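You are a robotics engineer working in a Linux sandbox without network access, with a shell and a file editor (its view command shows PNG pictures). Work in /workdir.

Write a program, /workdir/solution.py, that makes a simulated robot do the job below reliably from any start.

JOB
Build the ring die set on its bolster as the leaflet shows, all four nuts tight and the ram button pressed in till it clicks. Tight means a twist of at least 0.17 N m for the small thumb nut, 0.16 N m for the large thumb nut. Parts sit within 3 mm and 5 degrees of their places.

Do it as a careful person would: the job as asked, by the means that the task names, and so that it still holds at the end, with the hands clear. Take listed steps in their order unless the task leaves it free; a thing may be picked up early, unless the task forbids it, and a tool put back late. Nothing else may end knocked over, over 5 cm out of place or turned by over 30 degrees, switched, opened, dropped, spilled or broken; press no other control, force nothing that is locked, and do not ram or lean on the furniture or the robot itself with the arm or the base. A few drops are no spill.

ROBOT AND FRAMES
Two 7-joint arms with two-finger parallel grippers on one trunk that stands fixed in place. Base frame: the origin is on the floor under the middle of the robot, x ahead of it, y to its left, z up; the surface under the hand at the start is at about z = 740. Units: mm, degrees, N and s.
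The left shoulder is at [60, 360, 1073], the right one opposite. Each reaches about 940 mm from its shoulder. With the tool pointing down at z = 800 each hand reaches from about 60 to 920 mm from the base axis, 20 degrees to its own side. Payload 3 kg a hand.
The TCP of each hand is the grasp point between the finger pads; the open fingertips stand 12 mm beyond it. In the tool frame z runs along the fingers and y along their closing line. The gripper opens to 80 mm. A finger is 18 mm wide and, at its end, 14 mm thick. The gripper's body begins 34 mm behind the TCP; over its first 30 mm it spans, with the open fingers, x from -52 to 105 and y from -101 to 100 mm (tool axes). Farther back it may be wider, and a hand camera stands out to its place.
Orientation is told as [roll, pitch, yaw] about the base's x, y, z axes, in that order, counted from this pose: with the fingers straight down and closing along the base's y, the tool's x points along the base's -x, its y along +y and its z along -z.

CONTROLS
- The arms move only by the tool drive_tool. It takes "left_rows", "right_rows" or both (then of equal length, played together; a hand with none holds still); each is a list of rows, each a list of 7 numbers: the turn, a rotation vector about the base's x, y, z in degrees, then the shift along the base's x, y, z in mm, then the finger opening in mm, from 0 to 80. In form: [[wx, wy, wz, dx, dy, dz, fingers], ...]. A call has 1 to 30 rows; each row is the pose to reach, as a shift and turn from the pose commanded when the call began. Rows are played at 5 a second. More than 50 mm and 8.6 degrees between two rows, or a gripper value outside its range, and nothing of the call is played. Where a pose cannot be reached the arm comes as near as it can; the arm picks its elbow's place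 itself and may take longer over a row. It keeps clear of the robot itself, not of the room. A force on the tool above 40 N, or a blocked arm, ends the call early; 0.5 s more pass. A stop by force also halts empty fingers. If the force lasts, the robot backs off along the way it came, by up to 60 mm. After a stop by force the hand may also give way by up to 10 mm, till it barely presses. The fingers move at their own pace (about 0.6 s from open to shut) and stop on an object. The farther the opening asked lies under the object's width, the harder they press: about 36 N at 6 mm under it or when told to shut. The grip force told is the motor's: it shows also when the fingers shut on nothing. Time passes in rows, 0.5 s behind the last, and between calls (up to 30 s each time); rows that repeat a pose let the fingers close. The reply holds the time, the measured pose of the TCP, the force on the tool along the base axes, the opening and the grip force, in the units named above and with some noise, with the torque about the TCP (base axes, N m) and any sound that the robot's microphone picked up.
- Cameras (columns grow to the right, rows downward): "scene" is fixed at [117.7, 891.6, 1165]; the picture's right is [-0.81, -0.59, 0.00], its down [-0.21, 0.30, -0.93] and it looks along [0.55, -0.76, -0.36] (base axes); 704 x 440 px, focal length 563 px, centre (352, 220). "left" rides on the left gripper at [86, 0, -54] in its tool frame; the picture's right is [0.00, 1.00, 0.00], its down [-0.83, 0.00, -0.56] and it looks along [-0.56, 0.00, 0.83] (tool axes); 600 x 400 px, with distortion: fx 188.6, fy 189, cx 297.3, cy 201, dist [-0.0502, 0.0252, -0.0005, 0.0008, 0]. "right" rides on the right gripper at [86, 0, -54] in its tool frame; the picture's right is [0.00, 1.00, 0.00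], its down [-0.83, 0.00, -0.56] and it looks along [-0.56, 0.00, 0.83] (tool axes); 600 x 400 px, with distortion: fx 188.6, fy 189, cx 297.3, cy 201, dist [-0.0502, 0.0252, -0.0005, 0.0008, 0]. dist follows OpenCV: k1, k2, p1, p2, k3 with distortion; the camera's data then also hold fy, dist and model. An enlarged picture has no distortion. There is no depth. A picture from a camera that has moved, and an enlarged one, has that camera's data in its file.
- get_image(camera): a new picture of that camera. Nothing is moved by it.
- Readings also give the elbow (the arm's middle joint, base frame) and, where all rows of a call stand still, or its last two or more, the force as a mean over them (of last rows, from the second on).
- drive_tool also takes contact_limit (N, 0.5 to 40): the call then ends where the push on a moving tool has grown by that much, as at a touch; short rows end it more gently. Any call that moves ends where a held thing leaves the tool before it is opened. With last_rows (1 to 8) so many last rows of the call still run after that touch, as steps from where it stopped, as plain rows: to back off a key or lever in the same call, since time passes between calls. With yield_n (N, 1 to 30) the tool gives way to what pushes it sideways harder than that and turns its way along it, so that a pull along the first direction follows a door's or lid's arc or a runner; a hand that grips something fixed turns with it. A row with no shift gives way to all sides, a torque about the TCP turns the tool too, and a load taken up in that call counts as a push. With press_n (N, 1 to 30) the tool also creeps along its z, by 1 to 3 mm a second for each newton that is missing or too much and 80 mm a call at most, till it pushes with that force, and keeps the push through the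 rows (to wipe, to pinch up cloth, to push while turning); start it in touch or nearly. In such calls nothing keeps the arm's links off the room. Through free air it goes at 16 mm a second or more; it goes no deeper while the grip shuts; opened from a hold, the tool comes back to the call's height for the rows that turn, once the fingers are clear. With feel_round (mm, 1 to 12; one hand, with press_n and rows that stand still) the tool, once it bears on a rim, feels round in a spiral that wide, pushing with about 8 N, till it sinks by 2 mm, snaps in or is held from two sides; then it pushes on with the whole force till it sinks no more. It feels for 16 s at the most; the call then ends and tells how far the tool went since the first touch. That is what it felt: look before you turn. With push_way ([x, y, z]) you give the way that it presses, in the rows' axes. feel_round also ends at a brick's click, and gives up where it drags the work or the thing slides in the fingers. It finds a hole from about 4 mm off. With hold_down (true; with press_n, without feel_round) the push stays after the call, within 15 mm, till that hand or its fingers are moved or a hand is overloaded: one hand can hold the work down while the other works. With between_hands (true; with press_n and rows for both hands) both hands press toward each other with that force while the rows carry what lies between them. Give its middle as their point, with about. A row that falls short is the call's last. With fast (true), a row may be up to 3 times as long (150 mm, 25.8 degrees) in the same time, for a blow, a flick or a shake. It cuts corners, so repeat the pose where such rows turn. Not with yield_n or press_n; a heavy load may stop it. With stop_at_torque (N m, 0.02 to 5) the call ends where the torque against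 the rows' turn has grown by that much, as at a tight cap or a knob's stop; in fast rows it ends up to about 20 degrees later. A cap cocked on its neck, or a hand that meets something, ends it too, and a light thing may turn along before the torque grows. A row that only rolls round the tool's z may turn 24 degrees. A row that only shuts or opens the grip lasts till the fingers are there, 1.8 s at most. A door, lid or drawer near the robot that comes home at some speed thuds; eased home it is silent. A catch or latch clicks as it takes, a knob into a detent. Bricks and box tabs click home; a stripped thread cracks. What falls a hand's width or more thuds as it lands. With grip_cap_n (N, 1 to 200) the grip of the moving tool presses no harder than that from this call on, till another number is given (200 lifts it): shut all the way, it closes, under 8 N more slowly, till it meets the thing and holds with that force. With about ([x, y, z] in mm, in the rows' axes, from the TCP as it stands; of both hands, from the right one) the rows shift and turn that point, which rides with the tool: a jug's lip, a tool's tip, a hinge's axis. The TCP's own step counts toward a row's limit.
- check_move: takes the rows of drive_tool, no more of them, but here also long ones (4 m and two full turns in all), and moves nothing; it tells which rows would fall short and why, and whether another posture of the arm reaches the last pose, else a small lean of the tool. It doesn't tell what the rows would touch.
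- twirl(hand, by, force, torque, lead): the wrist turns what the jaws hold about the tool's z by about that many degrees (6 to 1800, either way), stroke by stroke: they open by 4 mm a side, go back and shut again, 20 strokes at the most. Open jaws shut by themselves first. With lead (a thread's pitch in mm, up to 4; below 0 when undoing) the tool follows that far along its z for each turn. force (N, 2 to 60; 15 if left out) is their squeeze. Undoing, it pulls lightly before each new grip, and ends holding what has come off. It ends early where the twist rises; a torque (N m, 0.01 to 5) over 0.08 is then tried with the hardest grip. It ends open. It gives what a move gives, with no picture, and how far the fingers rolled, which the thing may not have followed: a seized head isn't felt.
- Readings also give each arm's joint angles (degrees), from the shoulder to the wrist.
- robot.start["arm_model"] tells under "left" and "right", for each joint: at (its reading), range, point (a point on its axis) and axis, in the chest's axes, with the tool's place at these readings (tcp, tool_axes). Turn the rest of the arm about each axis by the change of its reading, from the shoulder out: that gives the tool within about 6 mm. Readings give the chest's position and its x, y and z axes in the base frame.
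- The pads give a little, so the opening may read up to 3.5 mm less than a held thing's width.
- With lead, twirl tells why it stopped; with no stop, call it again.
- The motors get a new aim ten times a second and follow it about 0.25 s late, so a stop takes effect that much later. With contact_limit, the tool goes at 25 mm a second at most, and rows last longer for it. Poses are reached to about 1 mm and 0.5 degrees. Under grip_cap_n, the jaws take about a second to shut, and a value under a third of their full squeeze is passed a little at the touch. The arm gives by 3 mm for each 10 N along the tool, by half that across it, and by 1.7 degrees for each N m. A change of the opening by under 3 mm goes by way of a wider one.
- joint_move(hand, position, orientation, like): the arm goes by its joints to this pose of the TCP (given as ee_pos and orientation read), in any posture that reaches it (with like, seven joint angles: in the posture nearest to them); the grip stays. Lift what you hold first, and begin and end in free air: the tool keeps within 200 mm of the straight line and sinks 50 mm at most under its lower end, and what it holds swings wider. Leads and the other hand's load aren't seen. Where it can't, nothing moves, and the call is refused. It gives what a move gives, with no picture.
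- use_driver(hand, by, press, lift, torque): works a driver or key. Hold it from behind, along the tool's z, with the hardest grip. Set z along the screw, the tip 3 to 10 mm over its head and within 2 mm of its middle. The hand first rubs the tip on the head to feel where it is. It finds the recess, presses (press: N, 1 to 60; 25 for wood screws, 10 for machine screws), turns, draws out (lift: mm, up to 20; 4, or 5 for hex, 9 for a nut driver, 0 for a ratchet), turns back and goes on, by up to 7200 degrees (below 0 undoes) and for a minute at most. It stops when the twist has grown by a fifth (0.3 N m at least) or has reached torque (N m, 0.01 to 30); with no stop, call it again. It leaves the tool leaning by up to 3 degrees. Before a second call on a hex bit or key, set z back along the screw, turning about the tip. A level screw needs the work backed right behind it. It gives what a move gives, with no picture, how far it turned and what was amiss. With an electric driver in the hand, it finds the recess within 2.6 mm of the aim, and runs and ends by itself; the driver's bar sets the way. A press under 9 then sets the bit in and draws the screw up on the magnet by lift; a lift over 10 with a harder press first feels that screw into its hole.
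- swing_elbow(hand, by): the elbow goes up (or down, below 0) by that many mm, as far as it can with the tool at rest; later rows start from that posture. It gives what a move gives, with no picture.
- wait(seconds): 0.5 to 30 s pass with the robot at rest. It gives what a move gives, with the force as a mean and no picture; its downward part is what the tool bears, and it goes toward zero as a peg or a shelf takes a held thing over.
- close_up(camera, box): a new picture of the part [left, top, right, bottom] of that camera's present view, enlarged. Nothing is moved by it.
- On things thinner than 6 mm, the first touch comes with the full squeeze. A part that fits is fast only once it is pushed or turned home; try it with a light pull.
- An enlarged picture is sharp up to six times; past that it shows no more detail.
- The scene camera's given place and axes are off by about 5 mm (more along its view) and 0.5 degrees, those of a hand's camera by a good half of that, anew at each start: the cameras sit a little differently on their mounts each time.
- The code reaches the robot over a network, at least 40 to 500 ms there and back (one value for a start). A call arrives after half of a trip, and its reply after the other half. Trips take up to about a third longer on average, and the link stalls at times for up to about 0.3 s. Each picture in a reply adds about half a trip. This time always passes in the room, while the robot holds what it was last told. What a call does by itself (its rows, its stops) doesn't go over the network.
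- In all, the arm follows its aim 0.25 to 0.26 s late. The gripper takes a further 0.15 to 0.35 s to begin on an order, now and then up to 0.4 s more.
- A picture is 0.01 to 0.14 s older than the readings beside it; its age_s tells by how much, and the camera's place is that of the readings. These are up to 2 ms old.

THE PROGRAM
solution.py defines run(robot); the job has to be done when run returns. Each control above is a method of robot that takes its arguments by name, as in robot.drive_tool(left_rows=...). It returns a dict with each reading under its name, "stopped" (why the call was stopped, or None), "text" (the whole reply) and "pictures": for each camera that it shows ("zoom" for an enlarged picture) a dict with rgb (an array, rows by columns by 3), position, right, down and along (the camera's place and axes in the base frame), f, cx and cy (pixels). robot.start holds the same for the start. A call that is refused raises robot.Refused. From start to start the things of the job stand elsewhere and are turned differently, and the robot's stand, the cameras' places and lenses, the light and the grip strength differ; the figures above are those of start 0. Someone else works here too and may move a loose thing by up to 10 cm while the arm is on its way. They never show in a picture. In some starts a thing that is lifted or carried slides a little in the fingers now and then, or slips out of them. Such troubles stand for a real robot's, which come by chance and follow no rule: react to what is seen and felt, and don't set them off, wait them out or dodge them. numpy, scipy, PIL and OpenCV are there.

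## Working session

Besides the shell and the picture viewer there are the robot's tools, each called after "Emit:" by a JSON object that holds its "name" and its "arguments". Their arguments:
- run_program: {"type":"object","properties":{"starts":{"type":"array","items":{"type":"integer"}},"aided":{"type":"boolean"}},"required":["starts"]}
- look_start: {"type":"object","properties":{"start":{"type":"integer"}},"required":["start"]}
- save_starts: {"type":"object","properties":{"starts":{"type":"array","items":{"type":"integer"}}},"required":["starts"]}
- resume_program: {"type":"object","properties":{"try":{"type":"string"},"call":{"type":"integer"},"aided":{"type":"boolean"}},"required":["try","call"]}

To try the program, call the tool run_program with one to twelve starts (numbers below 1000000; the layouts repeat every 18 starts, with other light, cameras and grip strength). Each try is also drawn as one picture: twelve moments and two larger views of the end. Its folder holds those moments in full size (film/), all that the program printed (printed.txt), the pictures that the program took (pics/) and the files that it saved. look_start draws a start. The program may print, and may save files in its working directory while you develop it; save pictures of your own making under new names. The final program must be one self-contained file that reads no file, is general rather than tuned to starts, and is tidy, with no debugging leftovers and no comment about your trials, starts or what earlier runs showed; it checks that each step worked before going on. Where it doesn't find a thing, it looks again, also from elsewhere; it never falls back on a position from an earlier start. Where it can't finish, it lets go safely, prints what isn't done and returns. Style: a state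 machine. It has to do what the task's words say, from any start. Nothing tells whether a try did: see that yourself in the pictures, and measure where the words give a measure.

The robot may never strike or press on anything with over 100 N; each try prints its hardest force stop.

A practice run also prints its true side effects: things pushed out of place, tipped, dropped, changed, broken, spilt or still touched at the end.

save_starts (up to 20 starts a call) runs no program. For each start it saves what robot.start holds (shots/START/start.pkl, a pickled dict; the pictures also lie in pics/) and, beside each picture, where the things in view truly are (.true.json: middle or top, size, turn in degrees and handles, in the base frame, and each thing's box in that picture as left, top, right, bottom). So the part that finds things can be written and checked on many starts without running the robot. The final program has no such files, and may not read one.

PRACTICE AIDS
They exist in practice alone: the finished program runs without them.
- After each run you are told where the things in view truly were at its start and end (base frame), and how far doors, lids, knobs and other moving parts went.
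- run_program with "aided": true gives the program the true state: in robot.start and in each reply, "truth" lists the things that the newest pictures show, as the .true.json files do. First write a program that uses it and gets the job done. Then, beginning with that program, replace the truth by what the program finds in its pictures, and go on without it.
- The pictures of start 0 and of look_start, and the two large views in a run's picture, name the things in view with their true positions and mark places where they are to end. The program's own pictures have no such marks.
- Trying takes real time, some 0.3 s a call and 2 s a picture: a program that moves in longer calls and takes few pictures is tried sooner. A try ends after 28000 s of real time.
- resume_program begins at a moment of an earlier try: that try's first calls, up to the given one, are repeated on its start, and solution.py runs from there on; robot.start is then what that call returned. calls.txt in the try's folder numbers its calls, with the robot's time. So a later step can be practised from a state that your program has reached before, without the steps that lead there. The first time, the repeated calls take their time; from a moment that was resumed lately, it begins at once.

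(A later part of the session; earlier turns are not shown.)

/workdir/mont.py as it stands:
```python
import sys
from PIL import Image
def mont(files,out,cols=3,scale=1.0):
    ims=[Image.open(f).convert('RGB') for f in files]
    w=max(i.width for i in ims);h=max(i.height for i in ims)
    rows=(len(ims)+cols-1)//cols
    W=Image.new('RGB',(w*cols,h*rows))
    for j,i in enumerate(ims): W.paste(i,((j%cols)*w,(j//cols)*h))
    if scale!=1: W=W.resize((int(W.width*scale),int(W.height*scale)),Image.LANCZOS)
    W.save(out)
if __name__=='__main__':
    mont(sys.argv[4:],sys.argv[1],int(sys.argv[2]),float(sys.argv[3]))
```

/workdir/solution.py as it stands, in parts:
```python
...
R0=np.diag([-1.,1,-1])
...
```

View /workdir/pics/m.png

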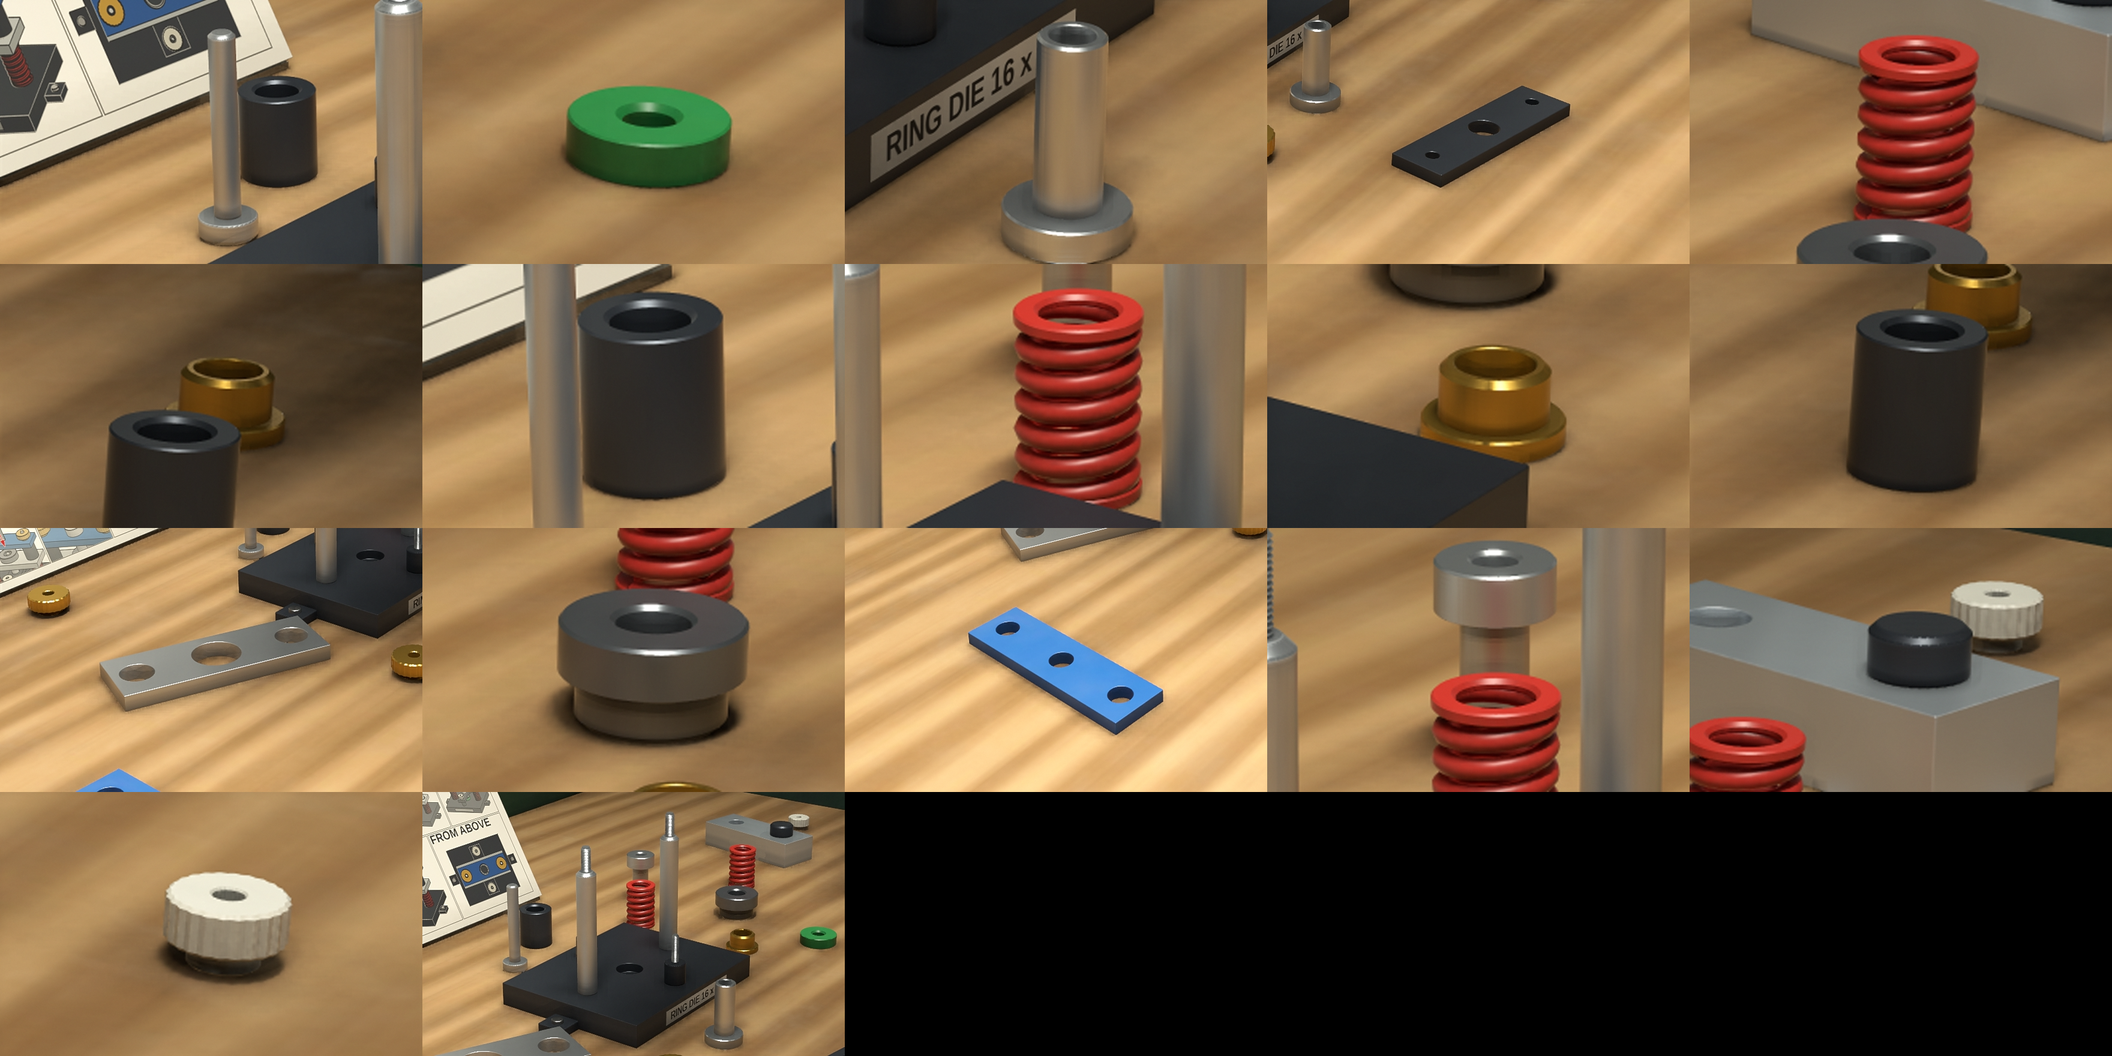

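View /workdir/pics/m2.png

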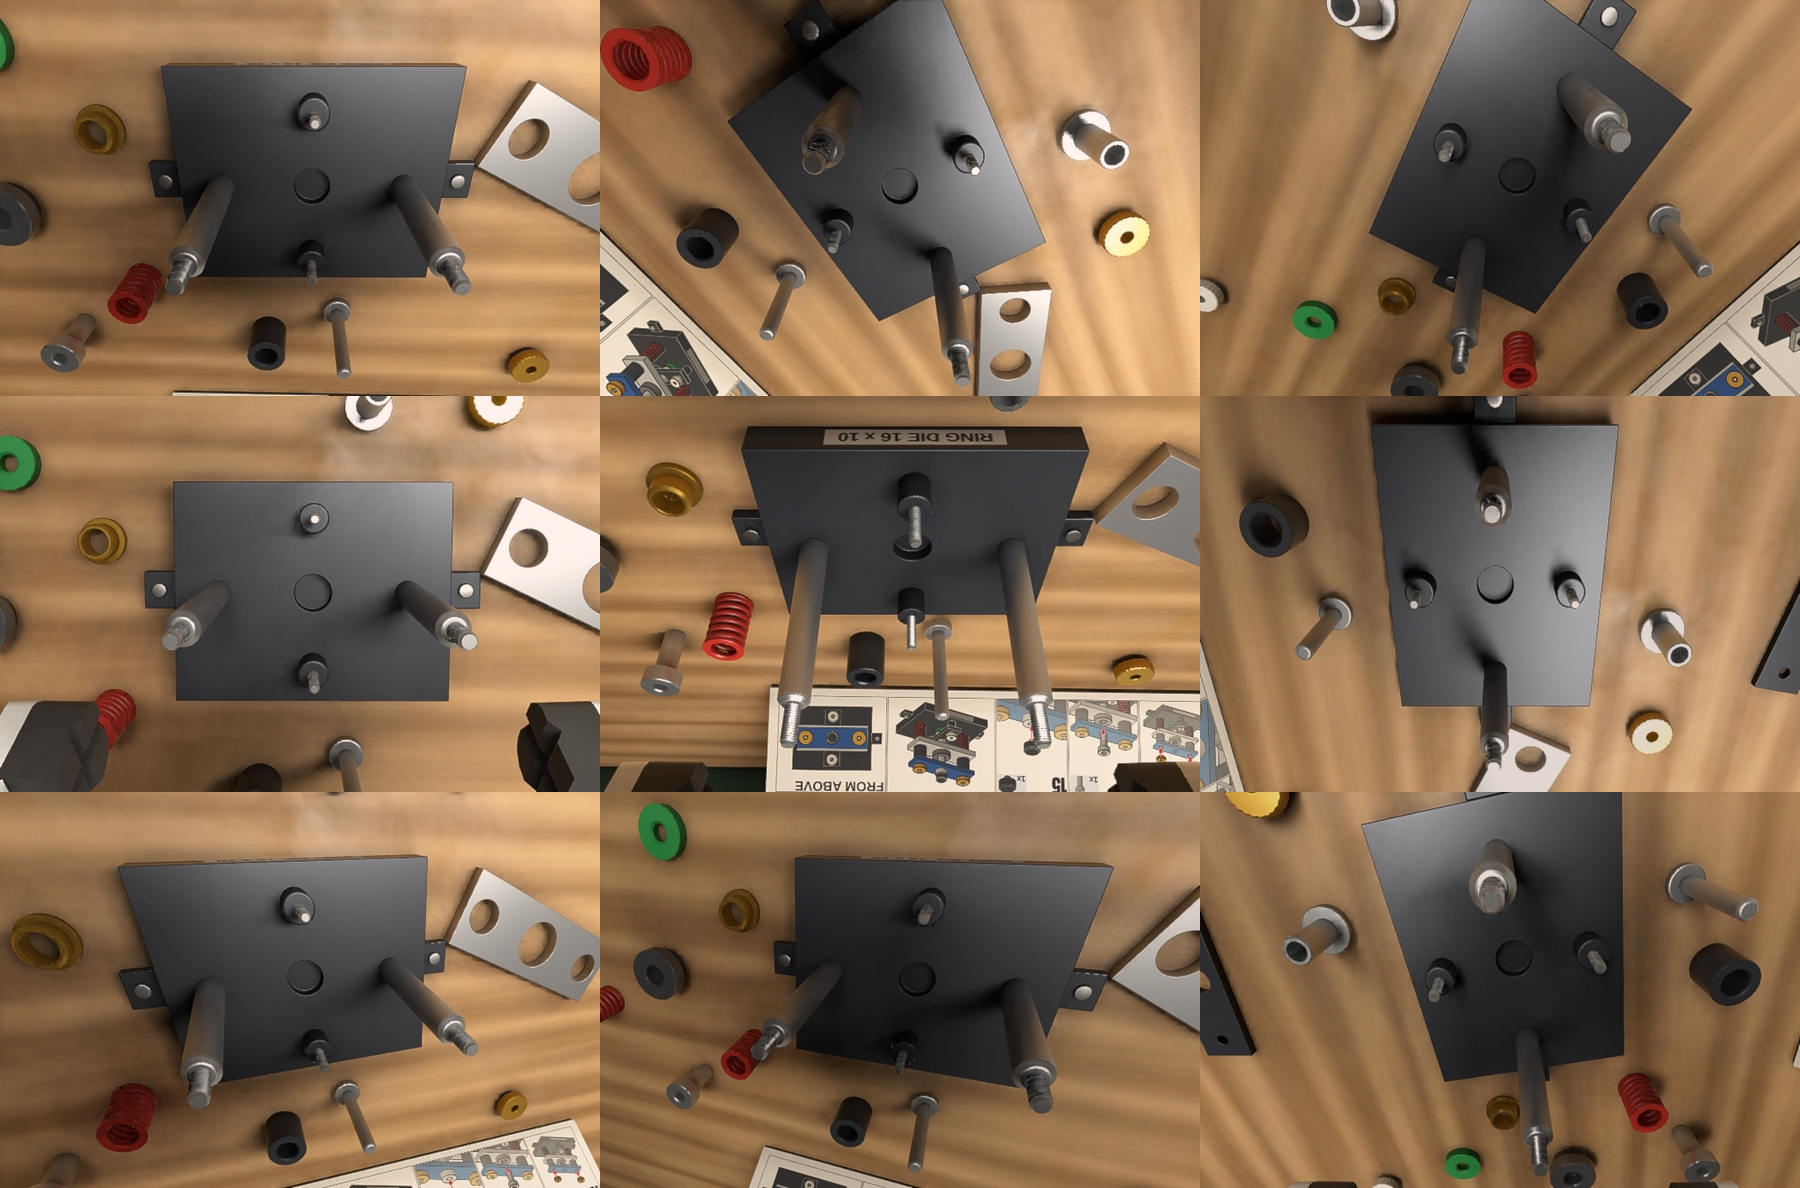

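```bash
mkdir -p /workdir/dev; cd /workdir/dev; cat > tri.py <<'E'
import pickle,numpy as np
D=pickle.load(open('../runs/005_start0/data.pkl','rb'))
Z=[r['pictures']['zoom'] for h,n,t,r in D if h=='left' and n=='bolster']
for z in Z[:2]: print({k:v for k,v in z.items() if k!='rgb'})
def ray(p,u,v):
    d=p['right']*(u-p['cx'])/p['f']+p['down']*(v-p['cy'])/p['f']+p['along']; return p['position'],d/np.linalg.norm(d)
def tri(obs):
    A=np.zeros((3,3));b=np.zeros(3)
    for i,u,v in obs:
        o,d=ray(Z[i],u-600*(i%3),v-396*(i//3)); M=np.eye(3)-np.outer(d,d);A+=M;b+=M@o
    return np.linalg.solve(A,b).round(1)
print('corner a',tri([(0,161,66),(3,174,482),(4,742,450),(6,118,867),(7,796,857)]))
print('corner b',tri([(0,467,66),(3,453,482),(4,1089,450),(6,427,857),(7,1113,867),(1,1045,242)]))
print('corner c',tri([(3,449,700),(4,1034,614),(1,879,321),(2,1691,109),(6,422,1047)]))
print('pocket',tri([(0,312,186),(1,899,186),(2,1517,174),(3,313,592),(5,1495,584)]))
print('postL',tri([(0,461,287),(3,468,641),(4,1040,742),(2,1618,140),(1,962,381)]))
print('postR',tri([(0,175,287),(3,172,641),(4,788,740),(2,1458,368),(1,813,164)]))
print('studF',tri([(0,315,122),(3,315,519),(4,917,542),(1,974,170),(5,1575,603)]))
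print('studB',tri([(3,314,688),(4,912,647),(1,831,247),(5,1415,603)]))
print('bolt',tri([(0,165,182),(3,161,590),(4,752,535),(6,143,991)]),tri([(0,457,182),(3,466,590),(4,1073,535),(7,1083,993)]))
E
python3 tri.py
```

```text
{'position': array([ 575.2,  129.8, 1024.1]), 'right': array([-7.e-04,  1.e+00, -9.e-04]), 'down': array([0.8269, 0.001 , 0.5624]), 'along': array([ 5.624e-01, -4.000e-04, -8.269e-01]), 'f': 418.8, 'cx': 300.9, 'cy': 301.4, 'age_s': 0.083}
{'position': array([ 618. ,   55.2, 1024.4]), 'right': array([-0.865 ,  0.5019,  0.0024]), 'down': array([0.4167, 0.7153, 0.5609]), 'along': array([ 0.2797,  0.4863, -0.8279]), 'f': 423.7, 'cx': 299.9, 'cy': 300.3, 'age_s': 0.07}
corner a [597.8  52.4 759.5]
corner b [597.5 221.  759. ]
corner c [733.6 221.7 759. ]
pocket [665.9 136.  754.5]
postL [665.7 194.4 880.7]
postR [666.   78.1 880. ]
studF [618.7 135.9 799.2]
studB [710.7 135.3 799.6]
bolt [665.5  40.1 750.4] [665.5 233.6 749.5]
```

```bash
cd /workdir/dev; cat > meas.py <<'E'
# dev-only: free-dimension edge fitting
import numpy as np, cv2
from scipy.spatial.transform import Rotation as Rot
from scipy.optimize import least_squares
class V:
    def __init__(s,p,key):
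        s.rgb=p['rgb']; s.img=cv2.GaussianBlur(p['rgb'].astype(np.float32),(0,0),0.8)
        R=np.array([p['right'],p['down'],p['along']]); u,_,vt=np.linalg.svd(R); s.R0=u@vt; s.p0=np.array(p['position'],float)
        s.f,s.cx,s.cy=p['f'],p['cx'],p['cy']; s.key=key; s.set(np.zeros(7))
    def set(s,c):
        s.R=Rot.from_rotvec(np.radians(c[3:6])).as_matrix()@s.R0; s.p=s.p0+s.R0.T@c[:3]; s.k=1+(c[6]/100 if len(c)>6 else 0)
    def proj(s,P):
        X=(P-s.p)@s.R.T; return X[:,:2]/X[:,2:]*s.f*s.k+[s.cx-OFF,s.cy-OFF]
OFF=0.5
def edges(shape,eye,n=48):
    P=[];T=[];I=[]
    a=np.linspace(0,2*np.pi,n,endpoint=False); c,s=np.cos(a),np.sin(a); o=np.ones(n); t=np.linspace(.08,.92,n//3)[:,None]
    def line(A,B,k):
        A,B=np.array(A,float),np.array(B,float); P.append(A+t*(B-A)); T.append(np.tile((B-A)/np.linalg.norm(B-A),(len(t),1))); I.append(np.full(len(t),k))
    for k,b in enumerate(shape):
        if b[0]=='ring':
            _,x,y,r,z=b; P.append(np.c_[x+r*c,y+r*s,z*o]);T.append(np.c_[-s,c,0*o]); I.append(np.full(n,k))
        elif b[0]=='cyl':
            _,x,y,r,z0,z1=b
            for z in(z0,z1): P.append(np.c_[x+r*c,y+r*s,z*o]);T.append(np.c_[-s,c,0*o]); I.append(np.full(n,k))
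            d=np.hypot(eye[0]-x,eye[1]-y); th=np.arctan2(eye[1]-y,eye[0]-x); w=np.arccos(min(1,r/d))
            for q in(th+w,th-w): line([x+r*np.cos(q),y+r*np.sin(q),z0],[x+r*np.cos(q),y+r*np.sin(q),z1],k)
        elif b[0]=='box':
            _,x,y,hx,hy,z0,z1=b; C=[(x+hx,y+hy),(x-hx,y+hy),(x-hx,y-hy),(x+hx,y-hy)]
            for i in range(4):
                for z in(z0,z1):
                    A=np.array([*C[i],z]);B=np.array([*C[i-1],z]); line(A,(A+B)/2,k); line((A+B)/2,B,k)
    return np.vstack(P),np.vstack(T),np.concatenate(I)
def visible(shape,eye,P,eps=0.15):
    D=eye-P; D/=np.linalg.norm(D,axis=1)[:,None]; D[np.abs(D)<1e-9]=1e-9; ok=np.ones(len(P),bool)
    for b in shape:
        if b[0]=='ring': continue
        z0,z1=b[-2]+eps,b[-1]-eps; ta,tb=(z0-P[:,2])/D[:,2],(z1-P[:,2])/D[:,2]; lo=np.maximum(0,np.minimum(ta,tb));hi=np.maximum(ta,tb)
        if b[0]=='cyl':
            q=P[:,:2]-b[1:3];A=(D[:,:2]**2).sum(1);B=(q*D[:,:2]).sum(1);C=(q*q).sum(1)-(b[3]-eps)**2;disc=B*B-A*C
            r=np.sqrt(np.maximum(disc,0)); lo=np.maximum(lo,(-B-r)/A);hi=np.minimum(hi,(-B+r)/A)
        else:
            for i in(0,1):
                ta,tb=(b[1+i]-b[3+i]+eps-P[:,i])/D[:,i],(b[1+i]+b[3+i]-eps-P[:,i])/D[:,i]; lo=np.maximum(lo,np.minimum(ta,tb));hi=np.minimum(hi,np.maximum(ta,tb))
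        ok&=hi<=lo
    return ok
def search(v,uv,n,rng):
    s=np.arange(-rng-1,rng+1.01,0.5); X=uv[:,None]+n[:,None]*s[None,:,None]
    I=cv2.remap(v.img,X[...,0].astype(np.float32),X[...,1].astype(np.float32),cv2.INTER_LINEAR,borderMode=cv2.BORDER_REPLICATE)
    g=np.linalg.norm(I[:,2:]-I[:,:-2],axis=2); s=s[1:-1]
    pk=(g[:,1:-1]>=g[:,:-2])&(g[:,1:-1]>g[:,2:]); sc=pk*np.sqrt(g[:,1:-1])*np.exp(-.5*(s[1:-1]/rng*1.3)**2)
    k=sc.argmax(1)+1;i=np.arange(len(k)); a,b,c=g[i,k-1],g[i,k],g[i,k+1]
    return s[k]+0.25*(a-c)/np.minimum(a-2*b+c,-1e-6),b*(sc.max(1)>0)
def Rz(a): return Rot.from_euler('z',a,degrees=True).as_matrix()
def fit(model,x0,views,free,ranges=(8,5,3,2,2),verbose=True):
    """model(d)->(shape,R,t); d dict. camera keys: d[key+'0'..'6']"""
    d=dict(x0)
    def cams(d):
        for v in views: v.set(np.array([d.get(v.key+str(i),0) for i in range(7)]))
    for rng in ranges:
        cams(d); sh,R,t=model(d); M=[]
        for v in views:
            eye=R.T@(v.p-t); P,T,I=edges(sh,eye); ok=visible(sh,eye,P); W=P@R.T+t; uv=v.proj(W); tt=v.proj(W+.1*T@R.T)-uv; L=np.linalg.norm(tt,axis=1);n=np.c_[-tt[:,1],tt[:,0]]/L[:,None]
            H,Wd=v.img.shape[:2]; ok&=(uv[:,0]>3)&(uv[:,0]<Wd-3)&(uv[:,1]>3)&(uv[:,1]<H-3)
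            off,g=search(v,uv,n,rng); ok&=g>5; M.append((ok,(uv+n*off[:,None])[ok],n[ok],np.sqrt(np.minimum(g[ok],30)/30),I[ok]))
        def res(x):
            e=dict(d);e.update(zip(free,x));cams(e);sh,R,t=model(e);out=[]
            for v,(ok,q,n,w,I) in zip(views,M):
                P=edges(sh,R.T@(v.p-t))[0][ok]; out.append(((v.proj(P@R.T+t)-q)*n).sum(1)*w)
            return np.concatenate(out)
        s=least_squares(res,[d.get(k,0) for k in free],loss='cauchy',f_scale=max(.4,rng/5),max_nfev=15,x_scale=1.0); d.update(zip(free,s.x))
    cams(d)
    if verbose: print({k:round(float(d[k]),2) for k in free},'med res',np.median(np.abs(s.fun)).round(3),len(s.fun))
    return d
def draw(model,d,v,k=2):
    sh,R,t=model(d); eye=R.T@(v.p-t); P,T,I=edges(sh,eye,96); P=P[visible(sh,eye,P)]; im=cv2.resize(v.rgb,None,fx=k,fy=k,interpolation=cv2.INTER_CUBIC)
    for u in (v.proj(P@R.T+t)+.5)*k-.5: cv2.circle(im,(int(round(u[0])),int(round(u[1]))),0,(0,255,255),1)
    return im
def sheet(ims,out,cols=3):
    h=max(i.shape[0] for i in ims);w=max(i.shape[1] for i in ims);rows=-(-len(ims)//cols);S=np.zeros((rows*h,cols*w,3),np.uint8)
    for j,i in enumerate(ims): S[j//cols*h:j//cols*h+i.shape[0],j%cols*w:j%cols*w+i.shape[1]]=i
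    cv2.imwrite(out,S[...,::-1])
E
cat > m1.py <<'E'
import pickle,meas
from meas import *
D=pickle.load(open('../runs/005_start0/data.pkl','rb'))
views=[V(r['pictures']['zoom'],h) for h,n,t,r in D if n=='bolster']
def bol(d):
    sh=[('box',0,0,d['hx'],d['hy'],0,d['h']),('ring',0,0,d['rp'],d['h'])]
    for s in(1,-1):
        sh+=[('cyl',0,s*d['py'],d['pr'],d['h'],d['ph']),('cyl',0,s*d['py'],d['tr'],d['ph'],d['th']),('cyl',s*d['sx'],0,d['br'],d['h'],d['bh']),('cyl',s*d['sx'],0,d['sr'],d['bh'],d['sh']),('box',0,s*(d['hy']+d['ty']),d['tx'],d['ty'],0,d['tz'])]
    return sh,Rz(d['yaw']),np.array([d['x'],d['y'],d['z']])
d=dict(x=665.7,y=136.3,z=740,yaw=0,hx=68,hy=85,h=20,rp=11.5,py=58,pr=8,ph=123,tr=4,th=141,sx=46,br=9,bh=38,sr=3,sh=60,tx=12,ty=10,tz=8)
cam=lambda k,n=6:[k+str(i) for i in range(n)]
d=fit(bol,d,views,['x','y','yaw']+cam('left')+cam('right')+cam('scene')[3:5],ranges=(8,5))
d=fit(bol,d,views,[k for k in d if k[:5] not in('scene',) and k!='z']+cam('scene')[3:5],ranges=(6,4,3,2))
d=fit(bol,d,views,[k for k in d if k[:5] not in('scene',)]+cam('scene')+['left6','right6'],ranges=(2,2))
pickle.dump(d,open('cal0.pkl','wb'))
sheet([draw(bol,d,views[i],1.5) for i in (0,2,5,7,12,14)],'../pics/m.png',2)
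E
time python3 m1.py
```

```text
{'x': 666.16, 'y': 134.4, 'yaw': -0.09, 'left0': -2.21, 'left1': 1.19, 'left2': 0.19, 'left3': -0.13, 'left4': 0.05, 'left5': -0.05, 'right0': -0.56, 'right1': 0.05, 'right2': 0.8, 'right3': 0.46, 'right4': 0.75, 'right5': 0.21, 'scene3': 0.0, 'scene4': 0.06} med res 0.675 18712
{'x': 665.99, 'y': 134.2, 'yaw': -0.13, 'hx': 68.04, 'hy': 84.99, 'h': 19.12, 'rp': 11.64, 'py': 58.17, 'pr': 7.97, 'ph': 120.57, 'tr': 3.87, 'th': 141.04, 'sx': 46.04, 'br': 8.69, 'bh': 37.43, 'sr': 2.66, 'sh': 60.52, 'tx': 11.84, 'ty': 11.03, 'tz': 6.99, 'left0': -2.56, 'left1': 0.54, 'left2': 0.09, 'left3': -0.07, 'left4': 0.02, 'left5': -0.06, 'right0': -2.93, 'right1': 1.47, 'right2': 1.34, 'right3': 0.13, 'right4': 0.36, 'right5': 0.0, 'scene3': 0.02, 'scene4': 0.19} med res 0.408 18750
{'x': 666.01, 'y': 134.2, 'z': 739.98, 'yaw': -0.16, 'hx': 68.08, 'hy': 85.04, 'h': 19.12, 'rp': 11.63, 'py': 58.2, 'pr': 7.97, 'ph': 120.49, 'tr': 3.87, 'th': 140.89, 'sx': 46.05, 'br': 8.73, 'bh': 37.51, 'sr': 2.71, 'sh': 60.41, 'tx': 11.85, 'ty': 11.03, 'tz': 7.02, 'left0': -2.5, 'left1': 0.34, 'left2': 0.73, 'left3': -0.03, 'left4': 0.04, 'left5': -0.08, 'right0': -2.86, 'right1': 1.53, 'right2': 1.11, 'right3': 0.12, 'right4': 0.38, 'right5': -0.01, 'scene0': -5.43, 'scene1': 0.17, 'scene2': -2.57, 'scene3': 0.01, 'scene4': -0.12, 'scene5': -0.03, 'left6': -0.31, 'right6': 0.07} med res 0.383 18645
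real	2m45.469s
user	2m57.206s
sys	0m1.076s
```

View /workdir/pics/m.png

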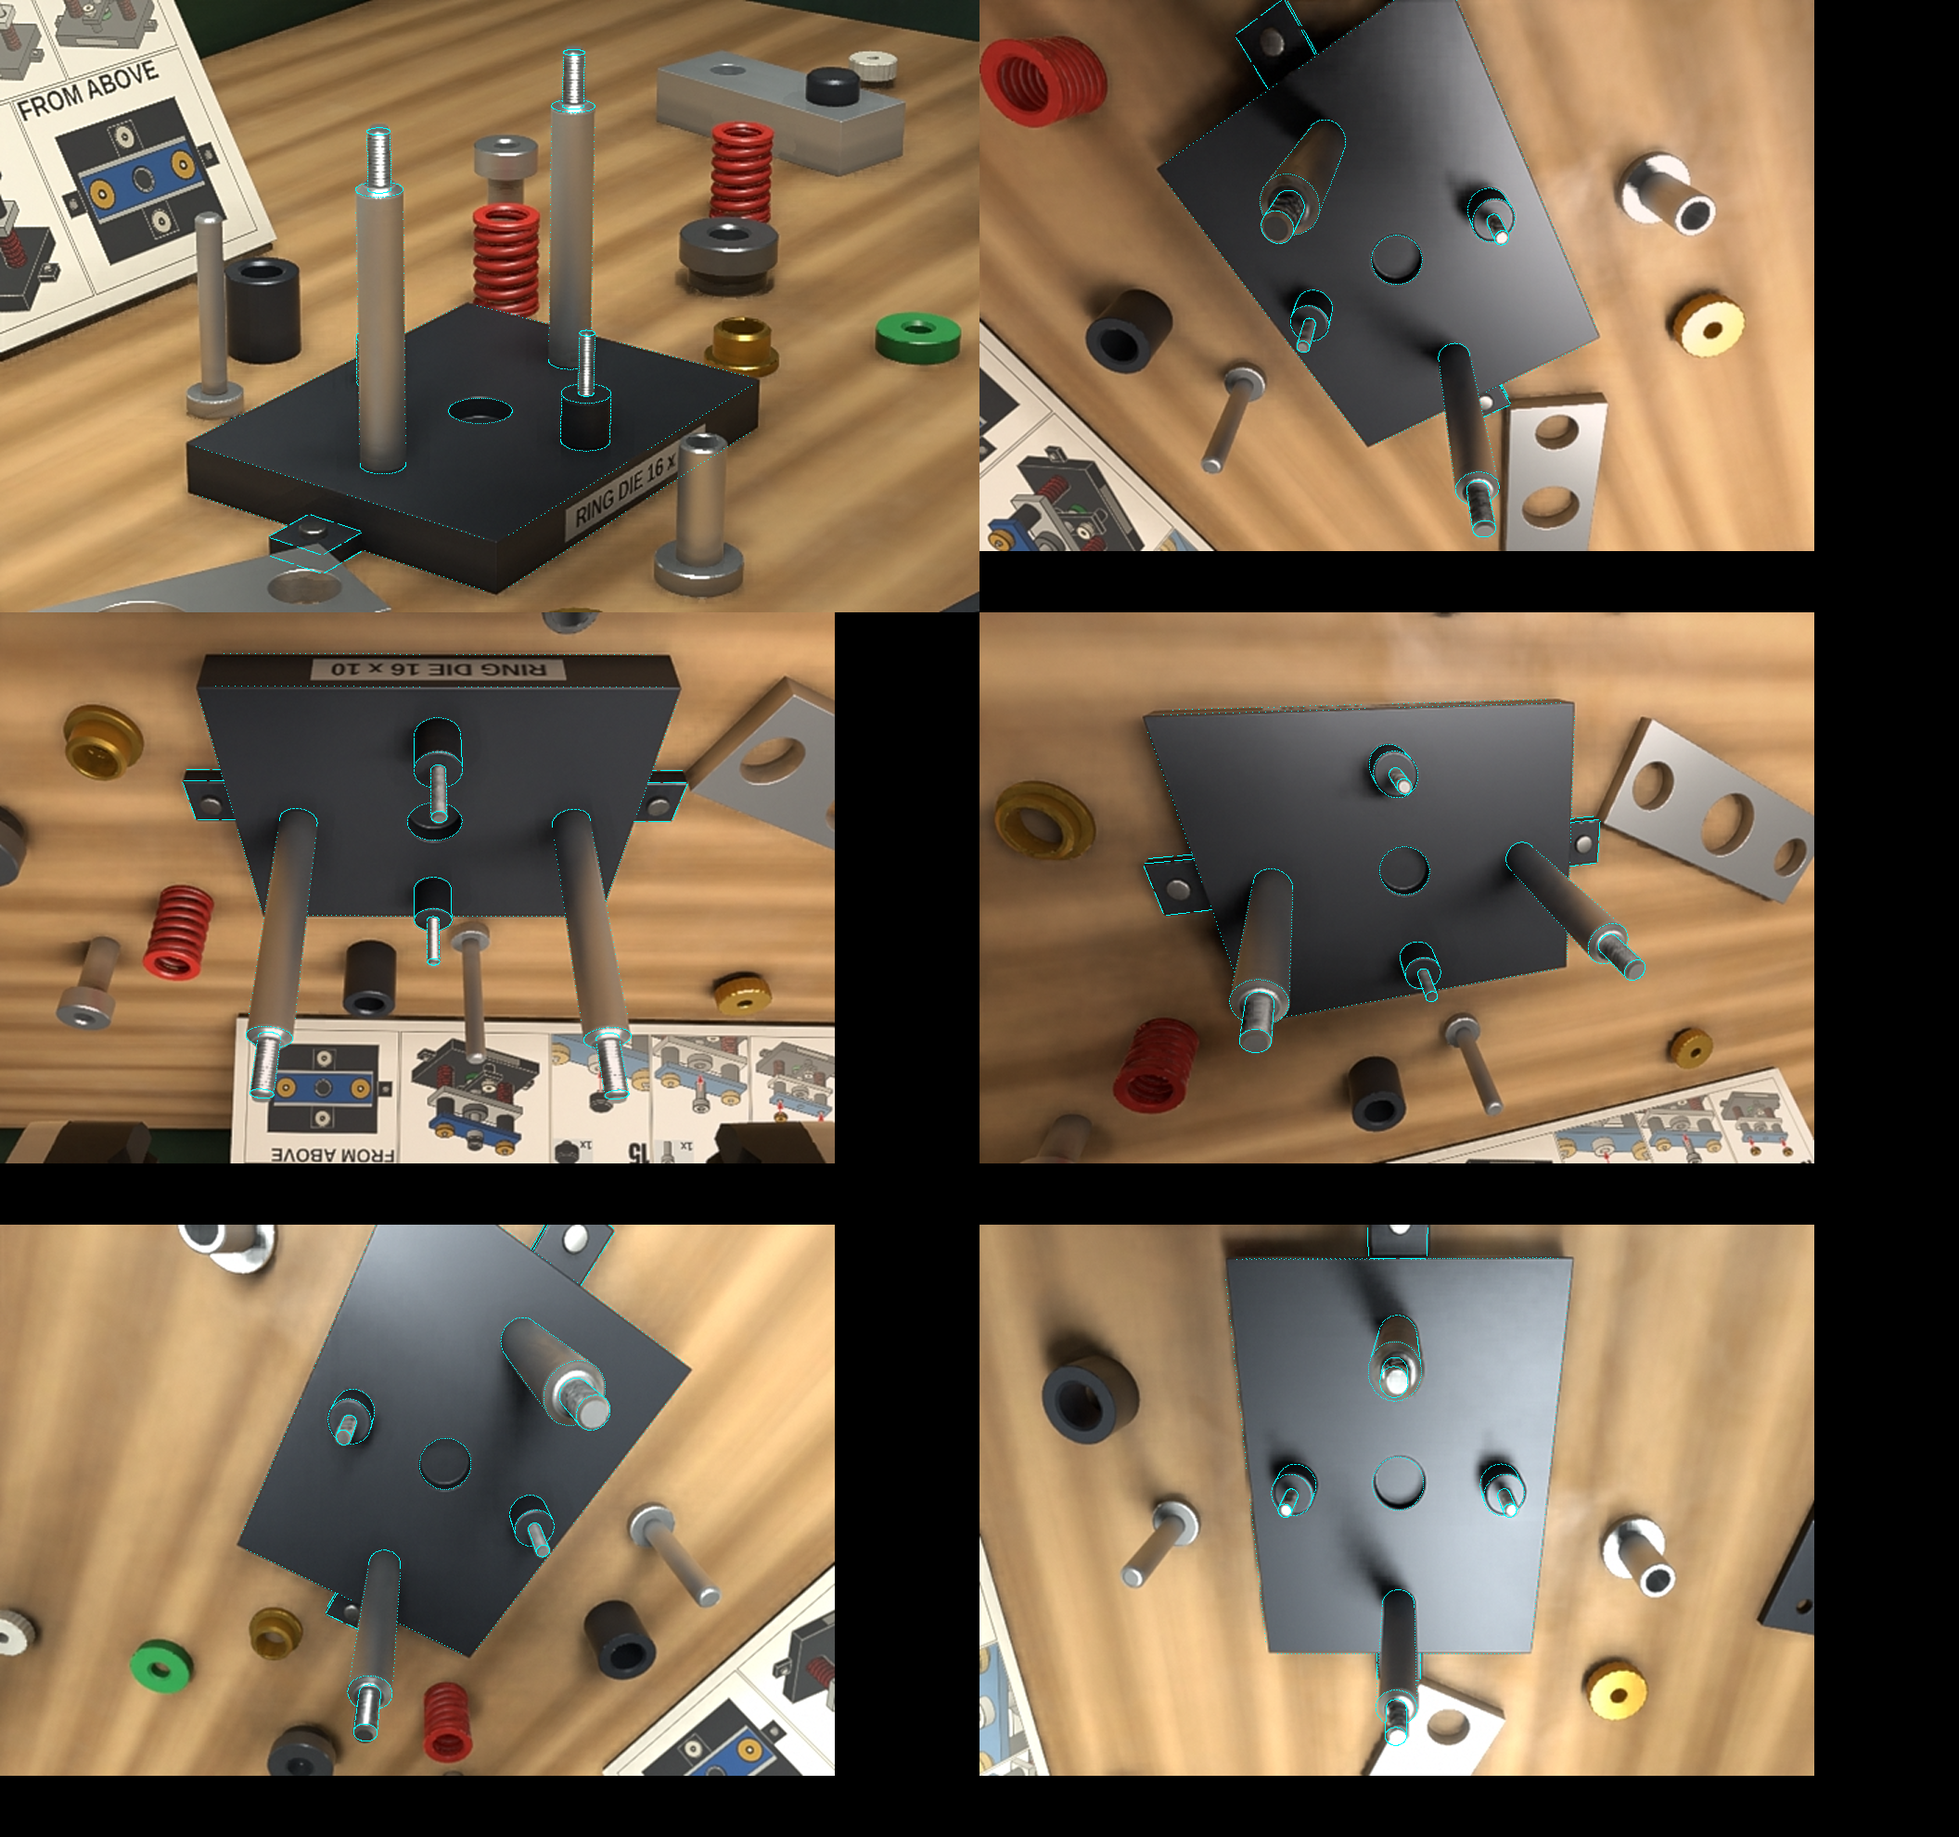

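```bash
cd /workdir; python3 - <<'E'
import pickle,numpy as np,cv2
d=pickle.load(open('shots/0/start.pkl','rb'));p=d['pictures']['scene']
for u,v in [(372,286),(209,259)]:
    r=p['right']*(u-p['cx'])/p['f']+p['down']*(v-p['cy'])/p['f']+p['along']; print(p['position']+r*(752-p['position'][2])/r[2])
E
cat > solution.py <<'E'
import numpy as np, pickle, time, cv2
from scipy.spatial.transform import Rotation as Rot
R0=np.diag([-1.,1,-1])
def ori(rpy): return Rot.from_euler('xyz',rpy,degrees=True).as_matrix()@R0
def box_for(pic,P,half):
    d=np.array(P)-pic['position']; X=np.array([d@pic['right'],d@pic['down'],d@pic['along']])
    K=np.array([[pic['f'],0,pic['cx']],[0,pic.get('fy',pic['f']),pic['cy']],[0,0,1]])
    uv=cv2.projectPoints(X[None],np.zeros(3),np.zeros(3),K,np.array(pic.get('dist',[0,0,0,0,0]),float))[0].ravel()
    h=half*pic['f']/X[2]*np.linalg.norm(X)/X[2]
    H,W=pic['rgb'].shape[:2]
    return [int(max(0,uv[0]-h)),int(max(0,uv[1]-h)),int(min(W,uv[0]+h)),int(min(H,uv[1]+h))]
def run(robot):
    out=[]
    def snap(hand,r,name,P,half):
        pic=dict(robot.start['pictures'][hand]); R=ori(r[hand+'_orientation']); 
        pic['position']=np.array(r[hand+'_ee_pos'])+R@[86,0,-54]; pic['right']=R@[0,1,0];pic['down']=R@[-.826,0,-.564];pic['along']=R@[-.564,0,.826]
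        z=robot.close_up(camera=hand,box=box_for(pic,P,half)); out.append((hand,name,P,z,r))
    print(robot.check_move(left_rows=[[0,0,0,100,0,-100,80],[0,0,0,600,0,-100,80]])['text'])
    print(robot.check_move(left_rows=[[0,0,0,100,0,-100,80],[0,0,150,100,0,-100,80]])['text'])
    print(robot.check_move(left_rows=[[0,0,0,100,0,-100,80],[0,0,50,100,0,-100,80]]))
    # the left hand seen by the scene camera
    for o in ([0,0,36],[0,0,-54],[0,-89,36]):
        try: r=robot.joint_move(hand='left',position=[480,480,960],orientation=o)
        except robot.Refused as e: print(e); continue
        robot.wait(seconds=0.5)
        z=robot.close_up(camera='scene',box=box_for(robot.start['pictures']['scene'],np.array([480,480,960])+ori(o)@[20,0,-70],115)); out.append(('scene','hand',None,z,r))
    L=[('left','large nut',[520,252,748],30),('left','die plate',[663,322,746],85),('left','top plate',[540,490,745],85),('left','clamp strap',[449,154,744],70),('left','lower punch',[550,169,765],36),
       ('right','small nut',[504,-71,748],28),('right','pad',[585,-55,745],28),('right','ring die',[685,-74,752],32),('right','spring',[724,-150,761],32),('right','collar',[609,-209,757],30),('right','bush',[642,-312,748],28),('right','button',[737,-255,771],70),('right','upper punch',[787,-53,764],36),('left','core rod',[774,157,779],50)]
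    prev='left'
    for hand,name,P,half in L:
        if hand!=prev: robot.joint_move(hand=prev,position=[450,400 if prev=='left' else -300,1100],orientation=[0,0,0])
        prev=hand
        for o,back in [([0,0,0],0),([0,-15,50 if hand=='right' else -50],70),([0,10,-70 if hand=='right' else 70],-40)]:
            Rz=Rot.from_euler('z',o[2],degrees=True).as_matrix()
            pos=np.array([P[0],P[1],0.])+Rz@[-back,0,0]; pos[2]=900 if name=='core rod' or name=='lower punch' else 865
            try: r=robot.joint_move(hand=hand,position=list(map(float,pos+[0,0,70])),orientation=o)
            except robot.Refused as e: print(hand,name,o,e); continue
            r=robot.drive_tool(**{hand+'_rows':[[0,0,0,0,0,-35,80],[0,0,0,0,0,-70,80],[0,0,0,0,0,-70,80]]})
            snap(hand,r,name,P,half)
            r=robot.drive_tool(**{hand+'_rows':[[0,0,0,0,0,40,80],[0,0,0,0,0,80,80]]})
    pickle.dump(out,open('data.pkl','wb'))
E
```

```text
[546.23814417 244.98416822 752.        ]
[827.04147554 327.27308256 752.        ]
```

Emit:
{"name": "run_program", "arguments": {"starts": [0], "aided": true}}

```text
start 0: the program ran to its end; ended at 223 s after 182 calls; force stops 0; side effects: none; picture: runs/006_start0/film.png
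truly, at the start (base frame, mm): core rod middle [774.0, 157.0, 779.0], turned 131.0 degrees; pressure pad middle [585.0, -55.0, 745.0], turned -176.0 degrees; lower punch middle [550.0, 169.0, 765.0], turned 115.0 degrees; clamp strap middle [449.0, 154.0, 744.0], turned -10.0 degrees; die spring middle [724.0, -150.0, 761.0], turned 67.0 degrees; guide bush middle [642.0, -312.0, 748.0], turned -84.0 degrees; stop collar middle [797.0, 100.0, 757.0], turned -147.0 degrees; die spring middle [746.0, 5.0, 761.0], turned 35.0 degrees; guide bush middle [634.0, 0.0, 748.0], turned 70.0 degrees; stop collar middle [609.0, -209.0, 757.0], turned 107.0 degrees; die plate middle [663.0, 322.0, 746.0], turned 65.0 degrees; ring die middle [685.0, -74.0, 752.0], turned 17.0 degrees; top plate middle [540.0, 490.0, 745.0], turned -5.0 degrees; upper punch middle [787.0, -53.0, 764.0], turned -87.0 degrees; ram button middle [737.0, -255.0, 771.0], turned 169.0 degrees; small thumb nut middle [504.0, -71.0, 748.0], turned 63.0 degrees
truly, at the end (base frame, mm): core rod middle [774.0, 157.0, 779.0], turned 131.0 degrees; pressure pad middle [585.0, -55.0, 745.0], turned -176.0 degrees; lower punch middle [550.0, 169.0, 765.0], turned 115.0 degrees; clamp strap middle [449.0, 154.0, 744.0], turned -10.0 degrees; die spring middle [724.0, -150.0, 761.0], turned 67.0 degrees; guide bush middle [642.0, -312.0, 748.0], turned -84.0 degrees; stop collar middle [797.0, 100.0, 757.0], turned -147.0 degrees; die spring middle [746.0, 5.0, 761.0], turned 35.0 degrees; guide bush middle [634.0, 0.0, 748.0], turned 70.0 degrees; stop collar middle [609.0, -209.0, 757.0], turned 107.0 degrees; die plate middle [663.0, 322.0, 746.0], turned 65.0 degrees; ring die middle [685.0, -74.0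, 752.0], turned 17.0 degrees; top plate middle [540.0, 490.0, 745.0], turned -5.0 degrees; upper punch middle [787.0, -53.0, 764.0], turned -87.0 degrees; ram button middle [737.0, -255.0, 771.0], turned 169.0 degrees; small thumb nut middle [504.0, -71.0, 748.0], turned 63.0 degrees
short: row 2 (row 2: the arm is stretched; short by 278.0 mm and 0.0 degrees; no clear posture reaches the last pose from here)
every row is in reach
{'stopped': None, 'text': 'every row is in reach', 'every row is in reach': '', 'truth': [{'name': 'core rod', 'centre': [774.0, 157.0, 779.0], 'size': [22.0, 21.0, 79.0], 'yaw': 131.0, 'tilt': 0, 'foot_top_z': [740.0, 819.0]}, {'name': 'pressure pad', 'centre': [585.0, -55.0, 745.0], 'size': [34.0, 34.0, 10.0], 'yaw': -176.0, 'tilt': 0, 'foot_top_z': [740.0, 750.0]}, {'name': 'lower punch', 'centre': [550.0, 169.0, 765.0], 'size': [30.0, 30.0, 50.0], 'yaw': 115.0, 'tilt': 0, 'foot_top_z': [740.0, 790.0]}, {'name': 'clamp strap', 'centre': [449.0, 154.0, 744.0], 'size': [34.0, 120.0, 8.0], 'yaw': -10.0, 'tilt': 0, 'foot_top_z': [740.0, 748.0]}, {'name': 'die spring', 'centre': [724.0, -150.0, 761.0], 'size': [28.0, 28.0, 42.0], 'yaw': 67.0, 'tilt': 0, 'foot_top_z': [740.0, 782.0]}, {'name': 'guide bush', 'centre': [642.0, -312.0, 748.0], 'size': [30.0, 30.0, 17.0], 'yaw': -84.0, 'tilt': 0, 'foot_top_z': [740.0, 757.0]}, {'name': 'stop collar', 'centre': [797.0, 100.0, 757.0], 'size': [30.0, 30.0, 35.0], 'yaw': -147.0, 'tilt': 0, 'foot_top_z': [740.0, 775.0]}, {'name': 'die spring', 'centre': [746.0, 5.0, 761.0], 'size': [28.0, 28.0, 42.0], 'yaw': 35.0, 'tilt': 0, 'foot_top_z': [740.0, 782.0]}, {'name': 'guide bush', 'centre': [634.0, 0.0, 748.0], 'size': [30.0, 30.0, 17.0], 'yaw': 70.0, 'tilt': 0, 'foot_top_z': [740.0, 757.0]}, {'name': 'stop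 collar', 'centre': [609.0, -209.0, 757.0], 'size': [30.0, 30.0, 35.0], 'yaw': 107.0, 'tilt': 0, 'foot_top_z': [740.0, 775.0]}, {'name': 'die plate', 'centre': [663.0, 322.0, 746.0], 'size': [152.0, 54.0, 12.0], 'yaw': 65.0, 'tilt': 0, 'foot_top_z': [740.0, 752.0]}, {'name': 'ring die', 'centre': [685.0, -74.0, 752.0], 'size': [42.0, 41.0, 24.0], 'yaw': 17.0, 'tilt': 0, 'foot_top_z': [740.0, 763.0]}, {'name': 'top plate', 'centre': [540.0, 490.0, 745.0], 'size': [152.0, 44.0, 10.0], 'yaw': -5.0, 'tilt': 0, 'foot_top_z': [740.0, 750.0]}, {'name': 'upper punch', 'centre': [787.0, -53.0, 764.0], 'size': [28.0, 28.0, 49.0], 'yaw': -87.0, 'tilt': 0, 'foot_top_z': [740.0, 789.0]}, {'name': 'ram button', 'centre': [737.0, -255.0, 771.0], 'size': [26.0, 25.0, 21.0], 'yaw': 169.0, 'tilt': 0, 'foot_top_z': [760.0, 781.0]}, {'name': 'small thumb nut', 'centre': [504.0, -71.0, 748.0], 'size': [25.0, 25.0, 15.0], 'yaw': 63.0, 'tilt': 0, 'foot_top_z': [740.0, 755.0]}], 'pictures': {}}
```

```bash
cd /workdir; R=$(ls -d runs/006*); cat $R/printed.txt | cut -c1-1600; ls $R/pics/*zoom.png | head -3 | xargs python3 mont.py pics/m.png 3 1; ls $R/pics/*zoom.png | tail -n +4 | xargs python3 mont.py pics/m2.png 6 0.55
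```

```text
left hand would fall short: row 2 (row 2: the arm is stretched; short by 278.0 mm and 0.0 degrees; no clear posture reaches the last pose from here)
every row is in reach
{'stopped': None, 'text': 'every row is in reach', 'every row is in reach': '', 'truth': [{'name': 'core rod', 'centre': [774.0, 157.0, 779.0], 'size': [22.0, 21.0, 79.0], 'yaw': 131.0, 'tilt': 0, 'foot_top_z': [740.0, 819.0]}, {'name': 'pressure pad', 'centre': [585.0, -55.0, 745.0], 'size': [34.0, 34.0, 10.0], 'yaw': -176.0, 'tilt': 0, 'foot_top_z': [740.0, 750.0]}, {'name': 'lower punch', 'centre': [550.0, 169.0, 765.0], 'size': [30.0, 30.0, 50.0], 'yaw': 115.0, 'tilt': 0, 'foot_top_z': [740.0, 790.0]}, {'name': 'clamp strap', 'centre': [449.0, 154.0, 744.0], 'size': [34.0, 120.0, 8.0], 'yaw': -10.0, 'tilt': 0, 'foot_top_z': [740.0, 748.0]}, {'name': 'die spring', 'centre': [724.0, -150.0, 761.0], 'size': [28.0, 28.0, 42.0], 'yaw': 67.0, 'tilt': 0, 'foot_top_z': [740.0, 782.0]}, {'name': 'guide bush', 'centre': [642.0, -312.0, 748.0], 'size': [30.0, 30.0, 17.0], 'yaw': -84.0, 'tilt': 0, 'foot_top_z': [740.0, 757.0]}, {'name': 'stop collar', 'centre': [797.0, 100.0, 757.0], 'size': [30.0, 30.0, 35.0], 'yaw': -147.0, 'tilt': 0, 'foot_top_z': [740.0, 775.0]}, {'name': 'die spring', 'centre': [746.0, 5.0, 761.0], 'size': [28.0, 28.0, 42.0], 'yaw': 35.0, 'tilt': 0, 'foot_top_z': [740.0, 782.0]}, {'name': 'guide bush', 'centre': [634.0, 0.0, 748.0], 'size': [30.0, 30.0, 17.0], 'yaw': 70.0, 'tilt': 0, 'foot_top_z': [740.0, 757.0]}, {'name': 'stop collar', 'centre': [609.0, -209.0, 757.0], 'size': [30.0, 30.0, 35.0], 'yaw': 107.0, 'tilt': 0, 'foot_top_z': [740.0, 775.0]}, {'name': 'die plate', 'centre': [663.0, 322.0, 746.0], 'size': [152.0, 54.0, 12.0], 'yaw': 65.0, 'tilt': 0, 
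```

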